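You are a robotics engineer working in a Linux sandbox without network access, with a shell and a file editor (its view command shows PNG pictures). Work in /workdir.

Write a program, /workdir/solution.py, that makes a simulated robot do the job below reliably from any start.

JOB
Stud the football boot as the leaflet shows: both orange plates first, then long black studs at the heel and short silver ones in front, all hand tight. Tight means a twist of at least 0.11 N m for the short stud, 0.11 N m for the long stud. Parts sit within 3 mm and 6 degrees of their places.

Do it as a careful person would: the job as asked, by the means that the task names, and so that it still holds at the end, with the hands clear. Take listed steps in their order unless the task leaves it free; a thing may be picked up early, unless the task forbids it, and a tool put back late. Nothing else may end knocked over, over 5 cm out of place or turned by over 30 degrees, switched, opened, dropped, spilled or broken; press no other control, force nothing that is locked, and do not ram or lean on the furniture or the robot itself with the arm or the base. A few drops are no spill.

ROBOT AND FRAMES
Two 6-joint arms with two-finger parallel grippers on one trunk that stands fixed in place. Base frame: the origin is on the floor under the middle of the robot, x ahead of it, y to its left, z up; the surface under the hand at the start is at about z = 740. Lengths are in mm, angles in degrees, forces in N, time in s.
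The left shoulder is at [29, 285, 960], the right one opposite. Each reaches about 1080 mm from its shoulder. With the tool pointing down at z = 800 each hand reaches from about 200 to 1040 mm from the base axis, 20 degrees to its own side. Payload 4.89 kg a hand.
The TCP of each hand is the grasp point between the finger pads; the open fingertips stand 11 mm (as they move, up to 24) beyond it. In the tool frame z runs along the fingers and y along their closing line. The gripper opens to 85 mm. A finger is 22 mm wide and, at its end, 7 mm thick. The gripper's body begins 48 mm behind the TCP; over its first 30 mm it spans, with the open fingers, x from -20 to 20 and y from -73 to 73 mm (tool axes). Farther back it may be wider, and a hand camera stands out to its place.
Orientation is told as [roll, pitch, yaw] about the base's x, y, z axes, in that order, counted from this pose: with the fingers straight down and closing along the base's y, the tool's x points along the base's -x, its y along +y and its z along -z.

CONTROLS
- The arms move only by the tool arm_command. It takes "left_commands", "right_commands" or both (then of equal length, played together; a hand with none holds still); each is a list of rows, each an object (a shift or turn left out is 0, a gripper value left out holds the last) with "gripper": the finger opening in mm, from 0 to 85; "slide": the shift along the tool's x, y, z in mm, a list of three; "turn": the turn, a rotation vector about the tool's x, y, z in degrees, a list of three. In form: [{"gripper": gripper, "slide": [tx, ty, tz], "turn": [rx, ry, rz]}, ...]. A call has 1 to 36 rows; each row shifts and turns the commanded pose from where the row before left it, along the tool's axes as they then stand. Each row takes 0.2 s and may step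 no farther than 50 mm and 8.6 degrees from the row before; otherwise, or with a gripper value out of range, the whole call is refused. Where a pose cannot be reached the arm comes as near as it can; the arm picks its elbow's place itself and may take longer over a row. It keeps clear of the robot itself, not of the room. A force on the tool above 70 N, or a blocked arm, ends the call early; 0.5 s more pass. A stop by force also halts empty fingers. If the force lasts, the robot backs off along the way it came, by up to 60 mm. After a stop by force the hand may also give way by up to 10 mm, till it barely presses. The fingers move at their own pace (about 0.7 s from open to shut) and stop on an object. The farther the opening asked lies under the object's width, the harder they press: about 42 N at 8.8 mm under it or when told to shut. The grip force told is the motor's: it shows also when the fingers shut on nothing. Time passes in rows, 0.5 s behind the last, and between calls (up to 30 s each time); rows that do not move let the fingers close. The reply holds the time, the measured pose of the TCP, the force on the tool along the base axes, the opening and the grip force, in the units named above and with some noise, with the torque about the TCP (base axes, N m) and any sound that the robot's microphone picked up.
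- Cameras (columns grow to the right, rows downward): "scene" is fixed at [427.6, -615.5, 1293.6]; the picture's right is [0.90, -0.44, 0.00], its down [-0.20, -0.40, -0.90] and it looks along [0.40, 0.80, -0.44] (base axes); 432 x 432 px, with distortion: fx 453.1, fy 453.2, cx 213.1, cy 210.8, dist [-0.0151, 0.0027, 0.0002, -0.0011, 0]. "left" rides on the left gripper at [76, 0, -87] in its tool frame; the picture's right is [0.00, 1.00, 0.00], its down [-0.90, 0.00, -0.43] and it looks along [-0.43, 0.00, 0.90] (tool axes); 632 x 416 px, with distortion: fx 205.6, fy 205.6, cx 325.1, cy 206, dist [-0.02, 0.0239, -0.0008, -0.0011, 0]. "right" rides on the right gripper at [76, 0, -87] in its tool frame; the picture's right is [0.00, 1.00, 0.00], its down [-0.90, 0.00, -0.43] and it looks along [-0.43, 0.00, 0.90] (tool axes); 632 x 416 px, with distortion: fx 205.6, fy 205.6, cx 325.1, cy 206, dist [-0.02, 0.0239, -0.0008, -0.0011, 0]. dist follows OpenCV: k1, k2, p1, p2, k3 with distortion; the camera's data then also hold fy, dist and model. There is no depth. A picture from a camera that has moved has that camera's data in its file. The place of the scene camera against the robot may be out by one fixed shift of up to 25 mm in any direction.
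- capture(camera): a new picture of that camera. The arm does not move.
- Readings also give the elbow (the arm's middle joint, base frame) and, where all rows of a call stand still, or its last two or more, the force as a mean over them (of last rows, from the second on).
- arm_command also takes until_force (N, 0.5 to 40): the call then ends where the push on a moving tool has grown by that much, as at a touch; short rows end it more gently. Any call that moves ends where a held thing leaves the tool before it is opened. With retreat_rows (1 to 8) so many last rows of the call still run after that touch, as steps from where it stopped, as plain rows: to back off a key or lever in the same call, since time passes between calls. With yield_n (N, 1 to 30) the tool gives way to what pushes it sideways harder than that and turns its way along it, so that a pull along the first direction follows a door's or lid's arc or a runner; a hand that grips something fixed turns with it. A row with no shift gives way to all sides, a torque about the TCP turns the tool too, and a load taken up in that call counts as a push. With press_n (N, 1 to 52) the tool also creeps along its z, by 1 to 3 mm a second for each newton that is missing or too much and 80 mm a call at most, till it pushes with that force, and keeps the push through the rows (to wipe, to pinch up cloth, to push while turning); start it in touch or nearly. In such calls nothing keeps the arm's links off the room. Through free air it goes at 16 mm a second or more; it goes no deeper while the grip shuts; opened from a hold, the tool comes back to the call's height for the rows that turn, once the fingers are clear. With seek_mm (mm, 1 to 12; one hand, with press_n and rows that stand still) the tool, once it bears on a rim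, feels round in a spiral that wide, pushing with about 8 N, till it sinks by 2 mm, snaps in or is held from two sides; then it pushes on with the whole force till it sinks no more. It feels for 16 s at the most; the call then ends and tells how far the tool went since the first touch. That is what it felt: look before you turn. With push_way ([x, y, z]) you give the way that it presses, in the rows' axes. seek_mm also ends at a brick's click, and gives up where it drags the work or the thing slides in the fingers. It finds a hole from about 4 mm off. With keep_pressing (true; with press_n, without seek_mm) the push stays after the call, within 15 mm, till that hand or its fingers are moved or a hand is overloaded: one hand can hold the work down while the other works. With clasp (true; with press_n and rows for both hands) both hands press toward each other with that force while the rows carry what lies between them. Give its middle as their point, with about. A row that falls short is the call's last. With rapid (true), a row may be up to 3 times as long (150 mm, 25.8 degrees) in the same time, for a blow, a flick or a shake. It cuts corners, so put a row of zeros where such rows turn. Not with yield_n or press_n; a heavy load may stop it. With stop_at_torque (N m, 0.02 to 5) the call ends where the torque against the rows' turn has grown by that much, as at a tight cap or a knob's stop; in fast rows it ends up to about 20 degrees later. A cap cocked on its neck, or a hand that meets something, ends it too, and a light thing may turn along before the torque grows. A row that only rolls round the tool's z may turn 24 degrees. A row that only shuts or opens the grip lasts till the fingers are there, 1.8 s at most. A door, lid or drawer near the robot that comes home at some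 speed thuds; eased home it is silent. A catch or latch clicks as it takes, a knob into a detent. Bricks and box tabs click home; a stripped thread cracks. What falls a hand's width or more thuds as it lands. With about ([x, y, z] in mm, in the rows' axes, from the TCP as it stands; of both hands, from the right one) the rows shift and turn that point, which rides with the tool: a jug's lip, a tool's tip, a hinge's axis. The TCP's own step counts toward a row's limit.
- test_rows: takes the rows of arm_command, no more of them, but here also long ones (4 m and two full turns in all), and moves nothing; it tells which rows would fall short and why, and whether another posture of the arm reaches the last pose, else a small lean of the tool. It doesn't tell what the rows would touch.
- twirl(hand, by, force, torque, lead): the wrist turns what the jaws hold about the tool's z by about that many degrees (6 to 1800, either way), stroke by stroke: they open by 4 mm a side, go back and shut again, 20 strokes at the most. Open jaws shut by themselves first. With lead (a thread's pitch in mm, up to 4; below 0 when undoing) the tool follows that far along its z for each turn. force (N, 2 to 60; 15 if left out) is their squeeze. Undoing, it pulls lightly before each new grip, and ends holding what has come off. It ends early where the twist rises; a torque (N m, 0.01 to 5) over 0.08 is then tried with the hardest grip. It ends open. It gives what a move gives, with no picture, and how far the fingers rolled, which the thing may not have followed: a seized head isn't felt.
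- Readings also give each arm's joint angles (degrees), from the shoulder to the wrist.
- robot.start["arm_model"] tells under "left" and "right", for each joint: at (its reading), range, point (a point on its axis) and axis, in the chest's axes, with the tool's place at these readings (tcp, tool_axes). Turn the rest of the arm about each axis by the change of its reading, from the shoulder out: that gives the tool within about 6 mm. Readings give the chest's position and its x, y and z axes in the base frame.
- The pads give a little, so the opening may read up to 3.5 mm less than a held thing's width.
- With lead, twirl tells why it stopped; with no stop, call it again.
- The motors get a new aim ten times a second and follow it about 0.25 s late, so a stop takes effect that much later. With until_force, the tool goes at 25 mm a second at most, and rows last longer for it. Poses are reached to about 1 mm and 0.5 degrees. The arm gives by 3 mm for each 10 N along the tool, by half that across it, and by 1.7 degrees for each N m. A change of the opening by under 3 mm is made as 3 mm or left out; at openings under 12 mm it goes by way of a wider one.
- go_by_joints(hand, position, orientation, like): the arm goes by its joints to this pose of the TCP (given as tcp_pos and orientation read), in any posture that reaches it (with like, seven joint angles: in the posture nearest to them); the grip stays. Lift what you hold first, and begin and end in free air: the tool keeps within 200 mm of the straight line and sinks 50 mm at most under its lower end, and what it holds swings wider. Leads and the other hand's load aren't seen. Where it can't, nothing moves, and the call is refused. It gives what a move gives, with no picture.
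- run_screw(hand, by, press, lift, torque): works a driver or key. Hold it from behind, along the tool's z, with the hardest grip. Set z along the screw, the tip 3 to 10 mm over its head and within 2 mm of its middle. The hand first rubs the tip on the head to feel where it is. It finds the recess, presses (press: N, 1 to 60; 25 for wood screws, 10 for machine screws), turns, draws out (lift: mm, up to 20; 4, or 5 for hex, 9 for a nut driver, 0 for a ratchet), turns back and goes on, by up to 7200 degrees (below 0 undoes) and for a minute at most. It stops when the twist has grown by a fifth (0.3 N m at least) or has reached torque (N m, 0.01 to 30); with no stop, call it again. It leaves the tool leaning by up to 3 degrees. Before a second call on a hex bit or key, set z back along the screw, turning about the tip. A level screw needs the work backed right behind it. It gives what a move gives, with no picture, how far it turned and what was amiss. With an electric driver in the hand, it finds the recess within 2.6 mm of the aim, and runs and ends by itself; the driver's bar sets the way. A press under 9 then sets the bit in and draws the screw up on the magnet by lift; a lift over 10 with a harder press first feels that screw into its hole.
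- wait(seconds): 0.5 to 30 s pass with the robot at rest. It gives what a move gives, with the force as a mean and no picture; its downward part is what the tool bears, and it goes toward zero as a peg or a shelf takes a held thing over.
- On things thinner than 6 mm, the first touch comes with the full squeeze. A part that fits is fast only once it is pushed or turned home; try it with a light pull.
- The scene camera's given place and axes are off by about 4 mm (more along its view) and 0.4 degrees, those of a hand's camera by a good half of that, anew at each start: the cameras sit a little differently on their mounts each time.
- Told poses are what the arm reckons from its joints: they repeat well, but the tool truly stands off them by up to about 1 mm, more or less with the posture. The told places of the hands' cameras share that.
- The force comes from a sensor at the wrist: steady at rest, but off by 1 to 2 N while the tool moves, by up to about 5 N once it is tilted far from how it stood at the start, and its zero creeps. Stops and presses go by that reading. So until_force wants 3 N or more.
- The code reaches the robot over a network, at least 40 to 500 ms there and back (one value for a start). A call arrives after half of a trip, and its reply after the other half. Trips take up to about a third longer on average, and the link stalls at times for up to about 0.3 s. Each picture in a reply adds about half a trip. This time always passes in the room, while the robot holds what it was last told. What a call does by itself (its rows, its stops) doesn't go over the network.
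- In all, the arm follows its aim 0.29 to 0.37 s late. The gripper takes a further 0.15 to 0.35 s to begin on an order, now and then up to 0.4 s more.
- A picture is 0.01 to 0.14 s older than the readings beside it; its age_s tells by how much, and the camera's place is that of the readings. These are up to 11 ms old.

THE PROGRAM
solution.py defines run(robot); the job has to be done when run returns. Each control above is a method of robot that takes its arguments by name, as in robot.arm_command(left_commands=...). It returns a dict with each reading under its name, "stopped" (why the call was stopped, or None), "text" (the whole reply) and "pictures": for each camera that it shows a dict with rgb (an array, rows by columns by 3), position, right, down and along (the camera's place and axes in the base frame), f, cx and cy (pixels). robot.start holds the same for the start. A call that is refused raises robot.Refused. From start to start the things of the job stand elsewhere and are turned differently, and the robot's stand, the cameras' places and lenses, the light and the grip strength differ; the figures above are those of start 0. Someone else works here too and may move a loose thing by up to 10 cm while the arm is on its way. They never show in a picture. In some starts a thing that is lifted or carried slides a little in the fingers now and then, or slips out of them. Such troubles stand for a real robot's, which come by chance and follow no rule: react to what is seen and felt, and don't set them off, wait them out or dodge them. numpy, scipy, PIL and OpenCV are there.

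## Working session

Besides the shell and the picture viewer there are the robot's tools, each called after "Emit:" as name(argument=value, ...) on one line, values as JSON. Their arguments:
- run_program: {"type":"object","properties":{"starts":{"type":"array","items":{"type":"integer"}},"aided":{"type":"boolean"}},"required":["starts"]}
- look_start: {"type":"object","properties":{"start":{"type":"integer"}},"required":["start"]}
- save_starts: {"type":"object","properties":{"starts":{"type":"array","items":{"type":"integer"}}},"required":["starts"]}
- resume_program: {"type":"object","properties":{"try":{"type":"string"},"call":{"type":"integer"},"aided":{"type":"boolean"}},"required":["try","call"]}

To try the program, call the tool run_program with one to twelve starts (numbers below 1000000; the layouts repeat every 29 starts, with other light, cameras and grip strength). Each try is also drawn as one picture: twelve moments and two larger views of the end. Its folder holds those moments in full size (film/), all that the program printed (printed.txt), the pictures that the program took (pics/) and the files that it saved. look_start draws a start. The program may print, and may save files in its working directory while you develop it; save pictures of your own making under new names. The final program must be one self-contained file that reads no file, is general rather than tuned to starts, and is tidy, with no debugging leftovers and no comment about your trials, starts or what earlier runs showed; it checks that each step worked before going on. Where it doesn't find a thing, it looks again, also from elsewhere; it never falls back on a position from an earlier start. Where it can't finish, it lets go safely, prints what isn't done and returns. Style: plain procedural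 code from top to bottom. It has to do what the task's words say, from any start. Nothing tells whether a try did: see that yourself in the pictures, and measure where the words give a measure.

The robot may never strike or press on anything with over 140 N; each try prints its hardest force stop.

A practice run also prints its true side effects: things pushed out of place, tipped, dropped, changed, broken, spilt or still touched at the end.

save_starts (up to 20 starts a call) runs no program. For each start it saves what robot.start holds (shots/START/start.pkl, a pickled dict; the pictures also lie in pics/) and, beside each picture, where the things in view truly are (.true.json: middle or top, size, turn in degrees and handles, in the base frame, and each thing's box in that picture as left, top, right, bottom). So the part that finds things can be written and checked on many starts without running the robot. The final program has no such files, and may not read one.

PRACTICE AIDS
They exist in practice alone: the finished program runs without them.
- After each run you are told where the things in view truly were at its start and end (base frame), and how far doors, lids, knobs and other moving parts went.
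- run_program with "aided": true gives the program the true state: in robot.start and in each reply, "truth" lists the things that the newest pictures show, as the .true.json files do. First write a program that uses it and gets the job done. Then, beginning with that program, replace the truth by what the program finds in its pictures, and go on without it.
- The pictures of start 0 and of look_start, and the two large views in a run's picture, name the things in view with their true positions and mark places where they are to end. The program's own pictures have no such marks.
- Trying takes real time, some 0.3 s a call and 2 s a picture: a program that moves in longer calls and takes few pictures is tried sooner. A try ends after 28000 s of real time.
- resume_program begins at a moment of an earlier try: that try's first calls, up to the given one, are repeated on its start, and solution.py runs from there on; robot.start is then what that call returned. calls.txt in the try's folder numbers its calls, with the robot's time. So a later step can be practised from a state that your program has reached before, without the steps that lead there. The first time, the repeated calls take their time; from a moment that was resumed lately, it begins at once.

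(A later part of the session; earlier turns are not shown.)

Emit:
run_program(starts=[99,100,101,102,103,104,105,106,107,108,109,110], aided=true)

```text
start 99: the program ran to its end; ended at 1070 s after 500 calls; force stops 0; side effects: none; picture: runs/023_start99/film.png
truly, at the start (base frame, mm): forefoot plate middle [744.0, 488.0, 768.0], turned -89.0 degrees; heel plate middle [846.0, 491.0, 762.0], turned -89.0 degrees; short stud middle [853.0, -13.0, 765.0], turned -76.0 degrees; short stud middle [877.0, -110.0, 765.0], turned -76.0 degrees; short stud middle [907.0, 106.0, 750.0], turned 16.0 degrees; short stud middle [917.0, -48.0, 765.0], turned -76.0 degrees; long stud middle [865.0, -61.0, 768.0], turned -76.0 degrees; long stud middle [929.0, -97.0, 768.0], turned -76.0 degrees; plate rest middle [788.0, 490.0, 750.0], turned -89.0 degrees; stud holder middle [891.0, -55.0, 750.0], turned -76.0 degrees
truly, at the end (base frame, mm): forefoot plate middle [836.0, 200.0, 898.0], turned -90.0 degrees; heel plate middle [839.0, 345.0, 893.0], turned -90.0 degrees; short stud middle [810.0, 229.0, 900.0], turned -113.0 degrees; short stud middle [864.0, 229.0, 900.0], turned -115.0 degrees; short stud middle [811.0, 171.0, 900.0], turned -41.0 degrees; short stud middle [917.0, -48.0, 765.0], turned -76.0 degrees; long stud middle [865.0, -61.0, 768.0], turned -76.0 degrees; plate rest middle [788.0, 490.0, 750.0], turned -89.0 degrees
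 on something outside); the commanded pose is now the measured one.
The long stud for socket 1: stopped in row 16 (right hand): the arm was blocked (forearm on something outside); the commanded pose is now the measured one.
The long stud for socket 1: stopped in row 16 (right hand): the arm was blocked (forearm on something outside); the commanded pose is now the measured one.
The long stud for socket 1: stopped in row 17 (right hand): the arm was blocked (forearm on something outside); the commanded pose is now the measured one.
The long stud for socket 1: stopped in row 17 (right hand): the arm was blocked (forearm on something outside); the commanded pose is now the measured one.
The long stud for socket 1: stopped in row 17 (right hand): the arm was blocked (forearm on something outside); the commanded pose is now the measured one.
The long stud for socket 2: stopped in row 17 (right hand): the arm was blocked (forearm on something outside); the commanded pose is now the measured one.
The long stud for socket 2: stopped in row 16 (right hand): the arm was blocked (forearm on something outside); the commanded pose is now the measured one.
The long stud for socket 2: stopped in row 17 (right hand): the arm was blocked (forearm on something outside); the commanded pose is now the measured one.
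The long stud for socket 2: stopped in row 17 (right hand): the arm was blocked (forearm on something outside); the commanded pose is now the measured one.
The long stud for socket 2: stopped in row 16 (right hand): the arm was blocked (forearm on something outside); the commanded pose is now the measured one.
The long stud for socket 2: stopped in row 17 (right hand): the arm was blocked (forearm on something outside); the commanded pose is now the measured one.
The long stud for socket 2: stopped in row 17 (right hand): the arm was blocked (forearm on something outside); the commanded pose is now the measured one.
The long stud for socket 2: stopped in row 17 (right hand): the arm was blocked (forearm on something outside); the commanded pose is now the measured one.
The long stud for socket 2: stopped in row 17 (right hand): the arm was blocked (forearm on something outside); the commanded pose is now the measured one.
The long stud for socket 2: stopped in row 17 (right hand): the arm was blocked (forearm on something outside); the commanded pose is now the measured one.
Not done: the short stud in socket 6, the long stud in socket 1, the long stud in socket 2.

start 100: the program ran to its end; ended at 1236 s after 590 calls; force stops 0; side effects: none; picture: runs/023_start100/film.png
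truly, at the start (base frame, mm): forefoot plate middle [677.0, 328.0, 768.0], turned -58.0 degrees; heel plate middle [763.0, 383.0, 762.0], turned -58.0 degrees; short stud middle [813.0, -132.0, 765.0], turned -98.0 degrees; short stud middle [799.0, -231.0, 765.0], turned -98.0 degrees; short stud middle [907.0, -130.0, 750.0], turned -101.0 degrees; short stud middle [860.0, -189.0, 765.0], turned -98.0 degrees; long stud middle [806.0, -182.0, 768.0], turned -98.0 degrees; long stud middle [853.0, -239.0, 768.0], turned -98.0 degrees
truly, at the end (base frame, mm): forefoot plate middle [836.0, 59.0, 898.0], turned -90.0 degrees; heel plate middle [838.0, 203.0, 892.0], turned -90.0 degrees; short stud middle [810.0, 88.0, 900.0], turned -130.0 degrees; short stud middle [864.0, 88.0, 900.0], turned -138.0 degrees; short stud middle [857.0, 30.0, 900.0], turned 170.0 degrees; short stud middle [811.0, 30.0, 900.0], turned -130.0 degrees; long stud middle [819.0, 203.0, 903.0], turned -122.0 degrees; long stud middle [859.0, 203.0, 903.0], turned -155.0 degrees; plate rest middle [714.0, 352.0, 750.0], turned -58.0 degrees
The short stud in socket 3 bears 0.19 N m.
The short stud in socket 4 bears 0.18 N m.
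The short stud in socket 5 bears 0.23 N m.
The short stud in socket 6 bears 0.20 N m.
The long stud for socket 1: stopped in row 10 (right hand): the held thing left the tool; the commanded pose is now the measured one.
The long stud in socket 1 bears 0.16 N m.
The long stud in socket 2 bears 0.18 N m.
Both plates are on and all six studs are tight.

start 101: the program ran to its end; ended at 1903 s after 872 calls; force stops 0; side effects: none; picture: runs/023_start101/film.png
truly, at the start (base frame, mm): forefoot plate middle [811.0, 275.0, 768.0], turned -70.0 degrees; heel plate middle [907.0, 312.0, 762.0], turned -70.0 degrees; short stud middle [700.0, -185.0, 765.0], turned -93.0 degrees; short stud middle [694.0, -285.0, 765.0], turned -93.0 degrees; short stud middle [778.0, -145.0, 750.0], turned 140.0 degrees; short stud middle [751.0, -239.0, 765.0], turned -93.0 degrees; long stud middle [697.0, -235.0, 768.0], turned -93.0 degrees; long stud middle [748.0, -288.0, 768.0], turned -93.0 degrees; stud holder middle [724.0, -237.0, 750.0], turned -93.0 degrees
truly, at the end (base frame, mm): forefoot plate middle [836.0, -12.0, 898.0], turned -90.0 degrees; heel plate middle [838.0, 133.0, 892.0], turned 90.0 degrees; short stud middle [811.0, -41.0, 900.0], turned 84.0 degrees; short stud middle [857.0, -41.0, 900.0], turned -130.0 degrees; short stud middle [864.0, 17.0, 900.0], turned 79.0 degrees; short stud middle [810.0, 17.0, 900.0], turned -127.0 degrees; long stud middle [819.0, 132.0, 903.0], turned -118.0 degrees; long stud middle [859.0, 132.0, 903.0], turned -109.0 degrees; stud holder middle [724.0, -237.0, 750.0], turned -93.0 degrees
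The forefoot plate: stopped in row 8 (left hand): the held thing left the tool; the commanded pose is now the measured one.
The forefoot plate: stopped in row 7 (left hand): the held thing left the tool; the commanded pose is now the measured one.
The heel plate: stopped in row 10 (left hand): the held thing left the tool; the commanded pose is now the measured one.
The short stud in socket 3 bears 0.21 N m.
The short stud for socket 4: stopped in row 14 (right hand): the held thing left the tool; the commanded pose is now the measured one.
The short stud for socket 4: stopped in row 17 (right hand): the held thing left the tool; the commanded pose is now the measured one.
The short stud for socket 4: the arm fell short.
The short stud for socket 4: the arm fell short.
The short stud for socket 4: the arm fell short.
The short stud for socket 4: stopped in row 3 (left hand): the held thing left the tool; the commanded pose is now the measured one.
The short stud for socket 5: stopped in row 8 (right hand): the held thing left the tool; the commanded pose is now the measured one.
The short stud in socket 5 bears 0.23 N m.
The short stud in socket 6 bears 0.22 N m.
The long stud in socket 1 bears 0.19 N m.
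The long stud in socket 2 bears 0.19 N m.
Not done: the short stud in socket 4.

start 102: the program ran to its end; ended at 1309 s after 569 calls; force stops 0; side effects: none; picture: runs/023_start102/film.png
truly, at the start (base frame, mm): forefoot plate middle [756.0, 366.0, 768.0], turned -76.0 degrees; heel plate middle [855.0, 392.0, 762.0], turned -76.0 degrees; short stud middle [736.0, -36.0, 765.0], turned -90.0 degrees; short stud middle [736.0, -136.0, 765.0], turned -90.0 degrees; short stud middle [902.0, 36.0, 750.0], turned 135.0 degrees; short stud middle [790.0, -86.0, 765.0], turned -90.0 degrees; long stud middle [736.0, -86.0, 768.0], turned -90.0 degrees; long stud middle [790.0, -136.0, 768.0], turned -90.0 degrees; plate rest middle [799.0, 378.0, 750.0], turned -76.0 degrees; stud holder middle [763.0, -86.0, 750.0], turned -90.0 degrees
truly, at the end (base frame, mm): forefoot plate middle [836.0, 129.0, 898.0], turned -90.0 degrees; heel plate middle [838.0, 274.0, 892.0], turned -90.0 degrees; short stud middle [864.0, 159.0, 900.0], turned -126.0 degrees; short stud middle [811.0, 101.0, 900.0], turned -123.0 degrees; short stud middle [857.0, 101.0, 900.0], turned 5.0 degrees; short stud middle [810.0, 159.0, 900.0], turned -125.0 degrees; long stud middle [819.0, 274.0, 903.0], turned -112.0 degrees; long stud middle [859.0, 274.0, 903.0], turned -112.0 degrees; plate rest middle [799.0, 378.0, 750.0], turned -76.0 degrees
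The short stud in socket 3 bears 0.22 N m.
The short stud in socket 4 bears 0.20 N m.
The short stud in socket 5 bears 0.22 N m.
The short stud in socket 6 bears 0.21 N m.
The long stud in socket 1 bears 0.20 N m.
The long stud in socket 2 bears 0.17 N m.
Both plates are on and all six studs are tight.

start 103: the program ran to its end; ended at 145 s after 83 calls; force stops 0; side effects: none; picture: runs/023_start103/film.png
truly, at the start (base frame, mm): forefoot plate middle [789.0, 261.0, 768.0], turned -82.0 degrees; heel plate middle [891.0, 276.0, 762.0], turned -82.0 degrees; short stud middle [773.0, -121.0, 765.0], turned -89.0 degrees; short stud middle [775.0, -221.0, 765.0], turned -89.0 degrees; short stud middle [827.0, -120.0, 765.0], turned -89.0 degrees; short stud middle [828.0, -170.0, 765.0], turned -89.0 degrees; long stud middle [774.0, -171.0, 768.0], turned -89.0 degrees; long stud middle [829.0, -220.0, 768.0], turned -89.0 degrees
truly, at the end (base frame, mm): forefoot plate middle [872.0, 23.0, 898.0], turned -90.0 degrees; heel plate middle [891.0, 276.0, 762.0], turned -82.0 degrees; short stud middle [773.0, -121.0, 765.0], turned -89.0 degrees; short stud middle [775.0, -221.0, 765.0], turned -89.0 degrees; short stud middle [827.0, -120.0, 765.0], turned -89.0 degrees; short stud middle [828.0, -170.0, 765.0], turned -89.0 degrees; long stud middle [774.0, -171.0, 768.0], turned -89.0 degrees; long stud middle [829.0, -220.0, 768.0], turned -89.0 degrees
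The heel plate: neither hand can get at it.
The heel plate: neither hand can get at it.
The heel plate: neither hand can get at it.
The heel plate: neither hand can get at it.
The heel plate: neither hand can get at it.
The heel plate: neither hand can get at it.
The heel plate: neither hand can get at it.
The heel plate: neither hand can get at it.
The heel plate: neither hand can get at it.
The heel plate: neither hand can get at it.
Not done: the heel plate, the short stud in socket 3, the short stud in socket 4, the short stud in socket 5, the short stud in socket 6, the long stud in socket 1, the long stud in socket 2.

start 104: the program ran to its end; ended at 1587 s after 795 calls; force stops 0; side effects: none; picture: runs/023_start104/film.png
truly, at the start (base frame, mm): forefoot plate middle [707.0, 316.0, 768.0], turned -115.0 degrees; heel plate middle [800.0, 273.0, 762.0], turned -115.0 degrees; short stud middle [796.0, -55.0, 765.0], turned -117.0 degrees; short stud middle [750.0, -144.0, 765.0], turned -117.0 degrees; short stud middle [906.0, -111.0, 749.0], turned -149.0 degrees; short stud middle [821.0, -124.0, 765.0], turned -117.0 degrees; long stud middle [773.0, -99.0, 768.0], turned -117.0 degrees; long stud middle [798.0, -169.0, 768.0], turned -117.0 degrees; plate rest middle [748.0, 298.0, 750.0], turned -115.0 degrees
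truly, at the end (base frame, mm): forefoot plate middle [872.0, 23.0, 898.0], turned -90.0 degrees; heel plate middle [874.0, 168.0, 892.0], turned -90.0 degrees; short stud middle [846.0, -5.0, 900.0], turned 155.0 degrees; short stud middle [899.0, 53.0, 901.0], turned 104.0 degrees; short stud middle [892.0, -5.0, 902.0], turned 16.0 degrees; short stud middle [845.0, 53.0, 900.0], turned -152.0 degrees; long stud middle [854.0, 168.0, 903.0], turned -148.0 degrees; long stud middle [894.0, 168.0, 903.0], turned -152.0 degrees; plate rest middle [748.0, 298.0, 750.0], turned -115.0 degrees
tud for socket 4: stopped in row 3 (left hand): the held thing left the tool; the commanded pose is now the measured one.
The short stud for socket 4: stopped in row 3 (left hand): the held thing left the tool; the commanded pose is now the measured one.
The short stud for socket 4: stopped in row 3 (left hand): the held thing left the tool; the commanded pose is now the measured one.
The short stud for socket 4: stopped in row 3 (left hand): the held thing left the tool; the commanded pose is now the measured one.
The short stud for socket 4: stopped in row 3 (left hand): the held thing left the tool; the commanded pose is now the measured one.
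The short stud for socket 4: stopped in row 3 (left hand): the held thing left the tool; the commanded pose is now the measured one.
The short stud for socket 4: stopped in row 3 (left hand): the held thing left the tool; the commanded pose is now the measured one.
The short stud for socket 4: stopped in row 4 (left hand): the held thing left the tool; the commanded pose is now the measured one.
The short stud for socket 4: stopped in row 3 (left hand): the held thing left the tool; the commanded pose is now the measured one.
The short stud in socket 5 bears 0.23 N m.
The short stud for socket 6: the arm fell short.
The short stud for socket 6: stopped in row 3 (right hand): the held thing left the tool; the commanded pose is now the measured one.
The short stud for socket 6: stopped in row 3 (right hand): the held thing left the tool; the commanded pose is now the measured one.
The short stud for socket 6: stopped in row 3 (right hand): the held thing left the tool; the commanded pose is now the measured one.
The short stud for socket 6: stopped in row 3 (right hand): the held thing left the tool; the commanded pose is now the measured one.
The short stud for socket 6: stopped in row 3 (right hand): the held thing left the tool; the commanded pose is now the measured one.
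The short stud for socket 6: stopped in row 3 (right hand): the held thing left the tool; the commanded pose is now the measured one.
The short stud for socket 6: stopped in row 3 (right hand): the held thing left the tool; the commanded pose is now the measured one.
The short stud for socket 6: stopped in row 3 (right hand): the held thing left the tool; the commanded pose is now the measured one.
The long stud in socket 1 bears 0.20 N m.
The long stud in socket 2 bears 0.23 N m.
Not done: the short stud in socket 4, the short stud in socket 6.

start 105: the program ran to its end; ended at 2553 s after 1073 calls; force stops 0; side effects: none; picture: runs/023_start105/film.png
truly, at the start (base frame, mm): forefoot plate middle [729.0, 305.0, 768.0], turned -106.0 degrees; heel plate middle [828.0, 277.0, 762.0], turned -106.0 degrees; short stud middle [750.0, -189.0, 765.0], turned -99.0 degrees; short stud middle [735.0, -288.0, 765.0], turned -99.0 degrees; short stud middle [843.0, -187.0, 750.0], turned -165.0 degrees; short stud middle [796.0, -247.0, 765.0], turned -99.0 degrees; long stud middle [742.0, -238.0, 768.0], turned -99.0 degrees; long stud middle [788.0, -296.0, 768.0], turned -99.0 degrees; plate rest middle [772.0, 293.0, 750.0], turned -106.0 degrees; stud holder middle [769.0, -243.0, 750.0], turned -99.0 degrees
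truly, at the end (base frame, mm): forefoot plate middle [837.0, -13.0, 898.0], turned -90.0 degrees; heel plate middle [838.0, 133.0, 892.0], turned -90.0 degrees; short stud middle [864.0, 17.0, 900.0], turned -130.0 degrees; short stud middle [857.0, -41.0, 900.0], turned 60.0 degrees; short stud middle [811.0, -41.0, 900.0], turned 31.0 degrees; short stud middle [810.0, 17.0, 900.0], turned -133.0 degrees; long stud middle [819.0, 132.0, 903.0], turned -125.0 degrees; long stud middle [859.0, 132.0, 903.0], turned -110.0 degrees; plate rest middle [772.0, 293.0, 750.0], turned -106.0 degrees
The short stud in socket 3 bears 0.24 N m.
The short stud for socket 4: stopped in row 3 (left hand): the held thing left the tool; the commanded pose is now the measured one.
The short stud for socket 4: stopped in row 4 (left hand): the held thing left the tool; the commanded pose is now the measured one.
The short stud for socket 4: stopped in row 3 (left hand): the held thing left the tool; the commanded pose is now the measured one.
The short stud for socket 4: stopped in row 3 (left hand): the held thing left the tool; the commanded pose is now the measured one.
The short stud in socket 4 bears 0.15 N m.
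The short stud for socket 5: stopped in row 12 (right hand): the held thing left the tool; the commanded pose is now the measured one.
The short stud for socket 5: stopped in row 10 (right hand): the held thing left the tool; the commanded pose is now the measured one.
The short stud in socket 5 bears 0.23 N m.
The short stud for socket 6: stopped in row 5 (left hand): the force on the tool changed by as much as was asked; the commanded pose now lies on the row's line, as far along as the tool got.
The short stud for socket 6: it is no longer where it was seen.
The short stud for socket 6: stopped in row 24 (left hand): the held thing left the tool; the commanded pose is now the measured one.
The short stud in socket 6 bears 0.22 N m.
The long stud in socket 1 bears 0.23 N m.
The long stud in socket 2 bears 0.19 N m.
Both plates are on and all six studs are tight.

start 106: the program ran to its end; ended at 1729 s after 779 calls; force stops 0; side effects: none; picture: runs/023_start106/film.png
truly, at the start (base frame, mm): forefoot plate middle [781.0, 266.0, 768.0], turned -69.0 degrees; heel plate middle [877.0, 304.0, 762.0], turned -69.0 degrees; short stud middle [730.0, -157.0, 765.0], turned -54.0 degrees; short stud middle [789.0, -238.0, 765.0], turned -54.0 degrees; short stud middle [767.0, -80.0, 750.0], turned -90.0 degrees; short stud middle [803.0, -166.0, 765.0], turned -54.0 degrees; long stud middle [759.0, -198.0, 768.0], turned -54.0 degrees; long stud middle [833.0, -206.0, 768.0], turned -54.0 degrees
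truly, at the end (base frame, mm): forefoot plate middle [872.0, -47.0, 898.0], turned -90.0 degrees; heel plate middle [874.0, 97.0, 892.0], turned -90.0 degrees; short stud middle [899.0, -18.0, 900.0], turned -43.0 degrees; short stud middle [845.0, -18.0, 900.0], turned -68.0 degrees; short stud middle [892.0, -76.0, 900.0], turned -60.0 degrees; short stud middle [846.0, -76.0, 900.0], turned -99.0 degrees; long stud middle [894.0, 97.0, 903.0], turned -92.0 degrees; long stud middle [854.0, 97.0, 903.0], turned -81.0 degrees
The short stud in socket 3 bears 0.21 N m.
The short stud for socket 4: the hand was held up on its way back.
The short stud for socket 4: stopped in row 4 (right hand): the held thing left the tool; the commanded pose is now the measured one.
The short stud for socket 4: stopped in row 3 (right hand): the held thing left the tool; the commanded pose is now the measured one.
The short stud for socket 4: stopped in row 3 (right hand): the held thing left the tool; the commanded pose is now the measured one.
The short stud for socket 4: stopped in row 3 (right hand): the held thing left the tool; the commanded pose is now the measured one.
The short stud for socket 4: stopped in row 3 (right hand): the held thing left the tool; the commanded pose is now the measured one.
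The short stud for socket 4: stopped in row 3 (right hand): the held thing left the tool; the commanded pose is now the measured one.
The short stud for socket 4: stopped in row 3 (right hand): the held thing left the tool; the commanded pose is now the measured one.
The short stud for socket 4: stopped in row 3 (right hand): the held thing left the tool; the commanded pose is now the measured one.
The short stud for socket 4: stopped in row 3 (right hand): the held thing left the tool; the commanded pose is now the measured one.
The short stud in socket 5 bears 0.25 N m.
The short stud in socket 6 bears 0.17 N m.
The long stud in socket 1 bears 0.21 N m.
The long stud in socket 2 bears 0.16 N m.
Not done: the short stud in socket 4.

start 107: the program ran to its end; ended at 1264 s after 542 calls; force stops 0; side effects: none; picture: runs/023_start107/film.png
truly, at the start (base frame, mm): forefoot plate middle [683.0, 234.0, 768.0], turned -113.0 degrees; heel plate middle [778.0, 195.0, 762.0], turned -113.0 degrees; short stud middle [731.0, -222.0, 765.0], turned -122.0 degrees; short stud middle [678.0, -307.0, 765.0], turned -122.0 degrees; short stud middle [777.0, -251.0, 765.0], turned -122.0 degrees; short stud middle [750.0, -294.0, 765.0], turned -122.0 degrees; long stud middle [704.0, -265.0, 768.0], turned -122.0 degrees; long stud middle [723.0, -336.0, 768.0], turned -122.0 degrees
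truly, at the end (base frame, mm): forefoot plate middle [836.0, -83.0, 898.0], turned -90.0 degrees; heel plate middle [838.0, 62.0, 892.0], turned -90.0 degrees; short stud middle [810.0, -53.0, 900.0], turned -142.0 degrees; short stud middle [857.0, -111.0, 900.0], turned -160.0 degrees; short stud middle [811.0, -111.0, 900.0], turned -163.0 degrees; short stud middle [864.0, -53.0, 900.0], turned -159.0 degrees; long stud middle [819.0, 62.0, 903.0], turned -141.0 degrees; long stud middle [859.0, 62.0, 903.0], turned -139.0 degrees; stud holder middle [727.0, -279.0, 750.0], turned -122.0 degrees; plate rest middle [724.0, 218.0, 750.0], turned -113.0 degrees
The short stud in socket 3 bears 0.20 N m.
The short stud in socket 4 bears 0.22 N m.
The short stud in socket 5 bears 0.23 N m.
The short stud in socket 6 bears 0.21 N m.
The long stud in socket 1 bears 0.16 N m.
The long stud in socket 2 bears 0.17 N m.
Both plates are on and all six studs are tight.

start 108: the program ran to its end; ended at 340 s after 173 calls; force stops 0; side effects: none; picture: runs/023_start108/film.png
truly, at the start (base frame, mm): forefoot plate middle [729.0, 417.0, 768.0], turned -96.0 degrees; heel plate middle [831.0, 407.0, 762.0], turned -96.0 degrees; short stud middle [656.0, -1.0, 765.0], turned -72.0 degrees; short stud middle [687.0, -96.0, 765.0], turned -72.0 degrees; short stud middle [905.0, -3.0, 750.0], turned 153.0 degrees; short stud middle [723.0, -32.0, 765.0], turned -72.0 degrees; long stud middle [672.0, -49.0, 768.0], turned -72.0 degrees; long stud middle [738.0, -80.0, 768.0], turned -72.0 degrees; stud holder middle [697.0, -41.0, 750.0], turned -72.0 degrees
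truly, at the end (base frame, mm): forefoot plate middle [781.0, 385.0, 759.0], turned -98.0 degrees; heel plate middle [835.0, 410.0, 762.0], turned -90.0 degrees; short stud middle [656.0, -1.0, 765.0], turned -72.0 degrees; short stud middle [687.0, -96.0, 765.0], turned -72.0 degrees; short stud middle [905.0, -3.0, 750.0], turned 153.0 degrees; short stud middle [723.0, -32.0, 765.0], turned -72.0 degrees; long stud middle [672.0, -49.0, 768.0], turned -72.0 degrees; long stud middle [738.0, -80.0, 768.0], turned -72.0 degrees; plate rest middle [774.0, 413.0, 750.0], turned -96.0 degrees
The forefoot plate: stopped in row 11 (left hand): the held thing left the tool; the commanded pose is now the measured one.
The forefoot plate: the fingers missed it.
The forefoot plate: the fingers missed it.
The forefoot plate: the fingers missed it.
The forefoot plate: the fingers missed it.
The forefoot plate: the fingers missed it.
The forefoot plate: the fingers missed it.
The forefoot plate: the fingers missed it.
The forefoot plate: the fingers missed it.
The forefoot plate: the fingers missed it.
Not done: the forefoot plate, the heel plate, the short stud in socket 3, the short stud in socket 4, the short stud in socket 5, the short stud in socket 6, the long stud in socket 1, the long stud in socket 2.

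start 109: the program ran to its end; ended at 1178 s after 541 calls; force stops 0; side effects: none; picture: runs/023_start109/film.png
truly, at the start (base frame, mm): forefoot plate middle [797.0, 260.0, 768.0], turned -84.0 degrees; heel plate middle [899.0, 272.0, 762.0], turned -84.0 degrees; short stud middle [707.0, -212.0, 765.0], turned -74.0 degrees; short stud middle [734.0, -308.0, 765.0], turned -74.0 degrees; short stud middle [867.0, -181.0, 750.0], turned -145.0 degrees; short stud middle [773.0, -245.0, 765.0], turned -74.0 degrees; long stud middle [720.0, -260.0, 768.0], turned -74.0 degrees; long stud middle [786.0, -294.0, 768.0], turned -74.0 degrees; stud holder middle [747.0, -253.0, 750.0], turned -74.0 degrees; plate rest middle [842.0, 266.0, 750.0], turned -84.0 degrees
truly, at the end (base frame, mm): forefoot plate middle [801.0, -47.0, 898.0], turned -90.0 degrees; heel plate middle [803.0, 97.0, 892.0], turned -90.0 degrees; short stud middle [775.0, -76.0, 900.0], turned -115.0 degrees; short stud middle [828.0, -18.0, 900.0], turned -106.0 degrees; short stud middle [821.0, -76.0, 900.0], turned 132.0 degrees; short stud middle [774.0, -18.0, 900.0], turned -111.0 degrees; long stud middle [783.0, 97.0, 903.0], turned -98.0 degrees; long stud middle [823.0, 97.0, 903.0], turned -91.0 degrees; stud holder middle [747.0, -253.0, 750.0], turned -74.0 degrees
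The short stud in socket 3 bears 0.22 N m.
The short stud in socket 4 bears 0.22 N m.
The short stud in socket 5 bears 0.23 N m.
The short stud in socket 6 bears 0.18 N m.
The long stud in socket 1 bears 0.20 N m.
The long stud in socket 2 bears 0.16 N m.
Both plates are on and all six studs are tight.

start 110: the program ran to its end; ended at 1378 s after 685 calls; force stops 0; side effects: none; picture: runs/023_start110/film.png
truly, at the start (base frame, mm): forefoot plate middle [679.0, 292.0, 768.0], turned -66.0 degrees; heel plate middle [772.0, 334.0, 762.0], turned -66.0 degrees; short stud middle [826.0, -97.0, 765.0], turned -100.0 degrees; short stud middle [809.0, -195.0, 765.0], turned -100.0 degrees; short stud middle [879.0, -106.0, 765.0], turned -100.0 degrees; short stud middle [871.0, -155.0, 765.0], turned -100.0 degrees; long stud middle [817.0, -146.0, 768.0], turned -100.0 degrees; long stud middle [862.0, -204.0, 768.0], turned -100.0 degrees; plate rest middle [719.0, 311.0, 750.0], turned -66.0 degrees
truly, at the end (base frame, mm): forefoot plate middle [801.0, 23.0, 898.0], turned -90.0 degrees; heel plate middle [803.0, 168.0, 892.0], turned -90.0 degrees; short stud middle [828.0, 53.0, 900.0], turned -163.0 degrees; short stud middle [774.0, 53.0, 900.0], turned -111.0 degrees; short stud middle [775.0, -5.0, 900.0], turned 147.0 degrees; short stud middle [821.0, -5.0, 900.0], turned -124.0 degrees; long stud middle [823.0, 168.0, 903.0], turned -127.0 degrees; long stud middle [783.0, 168.0, 903.0], turned 151.0 degrees; plate rest middle [719.0, 311.0, 750.0], turned -66.0 degrees
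The short stud in socket 3 bears 0.24 N m.
The short stud in socket 4 bears 0.20 N m.
The short stud for socket 5: stopped in row 5 (right hand): the held thing left the tool; the commanded pose is now the measured one.
The short stud in socket 5 bears 0.23 N m.
The short stud in socket 6 bears 0.22 N m.
The long stud in socket 1 bears 0.20 N m.
The long stud in socket 2 bears 0.20 N m.
Both plates are on and all six studs are tight.
```

```bash
cd /workdir; cat dev/fails.py; grep -n "TROUBLE" runs/023_start104/log.txt | head -8; n=$(grep -n "TROUBLE" runs/023_start104/log.txt | head -1 | cut -d: -f1); sed -n "$((n-32)),$((n+24))p" runs/023_start104/log.txt | cut -c1-260
```

```text
exec(open('/workdir/dev/t3.py').read())
# pictures just before a given log pattern, with the planned stud drawn
ims=[]
for r in sorted(glob.glob(sys.argv[1])):
    L=open(r+'/log.txt').read().split('\n'); stud=None; n=None
    for i,l in enumerate(L):
        m=re.match(r'#(\d+) capture',l)
        if m: n=int(m[1])
        if l.startswith('   stud '):
            kind=l.split()[1]; stud=np.array(ast.literal_eval(re.findall(r'\[[^\[\]]*\]',l)[1]))
        if re.search(sys.argv[2],l) and stud is not None:
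            v=loadv(r+'/v_%03d.pkl'%n); im=draw(v,kind,stud,stud_middle(kind,stud),h=48,s=2,gam=0.6)
            T=[t for t in v['truth'] if 'stud' in t['name'] and distance(t['centre'],stud)<20]
            print(r[-8:],n,r1(stud),[(t['centre'],t['tilt']) for t in T],L[i-1][:90])
            cv2.putText(im,'%s %d'%(r[-3:],n),(2,12),0,.4,(255,255,0)); ims.append(im)
sheet([ims[i:i+9] for i in range(0,len(ims),9)],'v/a.png')
131:TROUBLE The short stud for socket 3 the arm fell short
301:TROUBLE The short stud for socket 4 stopped in row 3 (left hand): the held thing left the tool; the commanded pose is now the measured one
336:TROUBLE The short stud for socket 4 stopped in row 3 (left hand): the held thing left the tool; the commanded pose is now the measured one
346:TROUBLE The short stud for socket 4 stopped in row 3 (left hand): the held thing left the tool; the commanded pose is now the measured one
356:TROUBLE The short stud for socket 4 stopped in row 3 (left hand): the held thing left the tool; the commanded pose is now the measured one
366:TROUBLE The short stud for socket 4 stopped in row 3 (left hand): the held thing left the tool; the commanded pose is now the measured one
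376:TROUBLE The short stud for socket 4 stopped in row 3 (left hand): the held thing left the tool; the commanded pose is now the measured one
386:TROUBLE The short stud for socket 4 stopped in row 3 (left hand): the held thing left the tool; the commanded pose is now the measured one
#79 t143.1 r n4  [821.5, -123.1, 965.3] [0.0, 0.1, 12.2] F [0.6, -0.5, 0.8] T [0.06, 0.1, 0.01] g 85.2 0.1 
#80 t144.7 r n1  [821.5, -123.1, 965.3] [0.0, 0.1, 12.2] F [0.4, -0.4, 0.7] T [0.05, 0.07, 0.02] g 50.0 0.1 
#81 t147.2 r n9  [821.4, -122.8, 841.8] [0.0, 0.1, 12.2] F [0.6, -0.4, 0.8] T [0.06, 0.11, 0.0] g 50.4 0.1 
#82 t148.7 r n2 {'until_force': 12.0} [821.5, -123.6, 827.7] [0.0, 0.1, 12.2] F [1.1, 0.1, -0.2] T [-0.01, 0.16, 0.01] g 50.0 0.1 
#83 capture right
#84 t154.3 r n24  [821.7, -123.0, 965.3] [0.1, -0.1, 117.2] F [0.5, -0.3, 0.3] T [0.04, 0.09, 0.03] g 50.4 0.1 
#85 t156.9 r n9  [821.3, -123.5, 841.9] [0.1, -0.1, 117.1] F [0.7, -0.7, 0.3] T [0.08, 0.13, 0.01] g 50.4 0.0 
#86 t158.4 r n2 {'until_force': 12.0} [821.6, -123.4, 827.7] [0.1, -0.1, 117.1] F [0.3, -0.2, -0.1] T [0.03, 0.04, 0.0] g 50.0 0.1 
#87 capture right
   stud short [820.9, -122.8, 768.0] [820.4, -124.0, 760.3, 0.0, 0.0] [(149, 37.5), (180, 32.7), (114, 26.9), (98, 25.3), (27, 21.5), (0, 19.7), (0, 40.3), (149, 37.5), (27, 32.4), (180, 32.3), (114, 29.9), (98, 27.6)] 2
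   plan 11.7 True right [817.0, -124.7, 787.2, 11.8, 8.0] [820.4, -124.0, 760.0, 11.8, 0.0] [0.3, -0.0, 27.4] 93.7
#88 t166.5 r n24  [813.4, -125.6, 965.0] [0.0, -7.9, 12.0] F [1.3, -0.6, 0.0] T [0.1, 0.18, 0.02] g 50.4 0.0 
#89 t168.0 r n1  [813.4, -125.6, 964.9] [0.0, -7.9, 12.0] F [1.0, -0.5, -0.4] T [0.09, 0.14, 0.01] g 32.4 0.0 
#90 t170.2 r n7  [813.5, -126.1, 858.1] [0.0, -7.9, 12.0] F [1.5, -0.1, 0.2] T [0.04, 0.25, 0.02] g 32.4 0.0 
#91 t173.0 r n4 {'until_force': 12.0} [813.5, -126.1, 815.2] [0.0, -7.9, 12.0] F [0.7, 0.3, -0.1] T [-0.03, 0.09, 0.02] g 32.4 0.1 
#92 capture right
   refit short [0.3, 0.0, 0.0, 0.0, 0.0] 37.1 False
#93 t174.5 r n3  [815.0, -125.7, 803.7] [0.0, -7.9, 12.0] F [0.5, 0.0, 0.7] T [-0.02, 0.12, 0.02] g 32.4 0.0 
#94 t177.1 r n9 {'until_force': 4.0} [817.2, -125.1, 786.8] [0.0, -7.9, 12.0] F [0.7, 0.0, 0.2] T [0.02, 0.1, 0.02] g 32.4 0.1 
#95 t178.6 r n1  [817.2, -125.2, 786.6] [0.0, -7.9, 12.0] F [0.7, 0.1, 0.4] T [0.01, 0.13, 0.02] g 17.6 39.4 
#96 t179.9 r n3  [817.4, -125.4, 797.4] [0.0, -7.9, 12.0] F [1.0, -0.4, -0.3] T [0.09, 0.14, -0.01] g 17.6 39.6 
#97 t184.7 r n20  [838.3, 46.6, 964.2] [0.3, -7.9, 77.4] F [-0.5, -1.5, -0.2] T [0.23, -0.04, -0.02] g 17.6 40.0 
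#98 t185.8 r n2  [844.2, 48.9, 952.7] [0.2, -7.9, 77.4] F [-0.4, -0.8, -0.5] T [0.12, -0.05, -0.01] g 17.6 39.4 
#99 t186.9 r n2  [844.4, 48.8, 948.5] [0.2, -7.9, 77.4] F [0.5, -0.5, 0.5] T [0.06, 0.09, 0.01] g 17.6 40.4 
#100 t190.4 r n16 {'until_force': 4.0} [844.0, 48.8, 924.9] [0.2, -7.9, 77.4] F [0.4, -0.6, 0.3] T [0.14, 0.07, 0.02] g 17.6 40.0 STOP stopped in row 14 (right hand): the force on the tool changed by as much as was asked; the commanded pose now lies on the row
   touch [0.0, 0.0, -1.42]
#101 t193.7 r n13  [841.3, 53.8, 924.6] [0.2, -7.8, -16.5] F [2.9, 3.2, 3.7] T [0.07, 0.07, 0.04] g 17.6 40.1 
#102 t195.2 r n4  [841.4, 53.8, 924.6] [0.2, -7.7, -16.6] F [2.5, 2.6, -2.8] T [0.17, -0.01, 0.03] g 17.6 40.3 
   pull [2.5, 2.6, -2.8] 0.0
   caught 93.71428571428571
#103 t197.0 r n1  [841.3, 53.8, 924.6] [0.3, -7.7, -16.7] F [0.4, -0.2, 0.8] T [0.04, 0.06, 0.02] g 26.0 0.1 
#104 t203.6 r n29  [502.8, -400.3, 1086.6] [-0.5, -0.1, 0.3] F [0.0, 0.2, 0.5] T [0.0, 0.0, -0.01] g 26.0 0.1 
TROUBLE The short stud for socket 3 the arm fell short
#105 t208.6 l n21  [846.0, 53.4, 964.4] [0.2, 0.1, 147.9] F [-0.2, 0.0, -0.3] T [0.01, -0.01, 0.0] g 85.2 0.1 
#106 t210.3 l n1  [846.1, 53.6, 964.4] [0.2, 0.1, 147.8] F [0.1, -0.4, -0.4] T [0.07, 0.03, -0.01] g 26.8 0.1 
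#107 t211.4 l n2  [846.2, 53.6, 948.3] [0.2, 0.1, 147.8] F [-0.1, -0.3, -0.2] T [0.06, -0.01, 0.01] g 26.8 0.0 
#108 t212.6 l n2  [846.2, 53.7, 934.3] [0.2, 0.1, 147.8] F [0.1, -0.3, 0.6] T [0.07, 0.04, 0.03] g 26.8 0.0 
#109 t213.7 l n2  [845.8, 52.7, 933.3] [0.2, 0.1, 147.8] F [0.2, 0.2, -0.2] T [0.0, 0.04, 0.03] g 26.8 0.0 
#110 t215.4 l n5 {'until_force': 5.0} [845.8, 52.8, 923.7] [0.2, 0.1, 147.8] F [0.2, -0.3, -0.2] T [0.05, 0.05, 0.01] g 26.8 0.1 
#111 t216.8 l n1  [845.2, 52.0, 923.8] [0.3, 0.1, 147.8] F [-1.6, -2.1, 0.5] T [-0.05, 0.05, 0.0] g 18.0 40.4 
#112 t220.3 l n14 {'stop_at_torque': 0.2} [845.3, 52.3, 923.3] [0.2, -0.1, -180.0] F [0.4, -1.6, -0.2] T [0.11, -0.01, 0.03] g 18.0 39.9 
#113 t221.6 l n1  [845.3, 52.3, 923.3] [0.2, -0.1, 180.0] F [-0.1, -0.2, -0.7] T [0.04, 0.0, 0.01] g 23.6 0.2 
   turned 421.5 False
#114 t225.6 l n16  [845.7, 53.0, 934.2] [0.1, -0.1, 148.1] F [-0.3, 0.1, -0.2] T [-0.02, -0.02, 0.01] g 23.6 0.1 
#115 t226.7 l n2  [845.7, 53.0, 934.1] [0.1, -0.1, 147.9] F [-0.3, -0.2, -0.3] T [0.04, -0.03, 0.02] g 23.6 0.1 
#116 t228.4 l n5 {'until_force': 5.0} [845.8, 53.3, 923.8] [0.1, -0.1, 147.9] F [0.0, 0.2, -0.2] T [-0.03, 0.01, 0.0] g 23.6 0.0 
#117 t230.0 l n1  [845.1, 52.1, 924.3] [0.2, -0.1, 147.9] F [-1.7, -2.4, 0.2] T [-0.06, 0.06, 0.02] g 17.6 40.4 
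#118 t233.6 l n14 {'stop_at_torque': 0.2} [845.1, 52.3, 923.8] [0.0, -0.2, 179.8] F [-1.4, -2.7, -0.3] T [-0.04, -0.02, 0.03] g 17.6 39.7 
#119 t234.9 l n1  [845.8, 53.2, 924.8] [0.1, -0.2, 179.7] F [0.1, -0.4, -0.3] T [0.07, 0.03, 0.0] g 23.2 0.1 
   turned 749.7 False
#120 t238.9 l n16  [845.4, 53.0, 933.6] [0.0, -0.2, 147.8] F [0.2, 0.0, -0.2] T [0.0, 0.04, 0.01] g 23.2 0.0 
#121 t240.0 l n2  [845.4, 53.0, 933.7] [-0.1, -0.2, 147.6] F [0.1, -0.1, -0.1] T [0.03, 0.03, 0.01] g 23.2 0.0 
#122 t241.7 l n5 {'until_force': 5.0} [845.4, 52.8, 923.2] [0.0, -0.2, 147.6] F [0.2, -0.1, -0.4] T [0.03, 0.04, 0.0] g 23.2 0.1 
#123 t243.1 l n1  [845.1, 52.1, 923.4] [0.1, -0.2, 148.1] F [-1.3, -2.7, 0.5] T [0.03, 0.07, -0.01] g 17.6 39.3 
#124 t246.6 l n14 {'stop_at_torque': 0.2} [845.0, 52.2, 922.6] [-0.1, 0.0, 179.8] F [-0.1, -1.1, -0.1] T [0.04, 0.0, 0.02] g 17.6 39.5 
#125 t248.3 l n1  [845.3, 52.8, 923.4] [-0.1, 0.0, 179.8] F [0.3, -0.3, -0.3] T [0.05, 0.05, 0.0] g 23.2 0.1 
   turned 1077.7 False
```

```bash
cd /workdir; grep -h "proud" runs/023_*/log.txt | awk '{print $(NF-2), $NF}' | sort -n | uniq -c | tr '\n' ';'; echo; grep -h "   twist " runs/023_*/log.txt | awk '{print $2}' | sort -n | tr '\n' ' '
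```

```text
      1 -1.4 0.0;      3 -1.0 0.0;      1 -0.8 0.0;      4 -0.6 0.0;      6 -0.4 0.0;     14 -0.2 0.0;      2 -0.2 6.0;     10 0.0 0.0;      7 0.2 0.0;      1 0.2 6.0;      1 0.4 0.0;      1 0.6 0.0;      2 0.6 12.0;      1 0.6 6.0;      1 0.8 0.0;      2 1.0 0.0;      2 1.0 12.0;      1 1.6 12.0;      1 2.2 12.0;      1 2.6 12.0;
-0.004 0.003 0.009 0.011 0.011 0.012 0.019 0.038 0.117 0.149 0.158 0.159 0.161 0.165 0.166 0.167 0.174 0.176 0.176 0.177 0.179 0.192 0.192 0.193 0.194 0.196 0.198 0.198 0.199 0.201 0.202 0.203 0.203 0.204 0.209 0.209 0.211 0.212 0.214 0.218 0.22 0.222 0.222 0.223 0.223 0.223 0.224 0.224 0.226 0.227 0.229 0.229 0.229 0.229 0.23 0.231 0.232 0.234 0.237 0.239 0.244 0.249 
```

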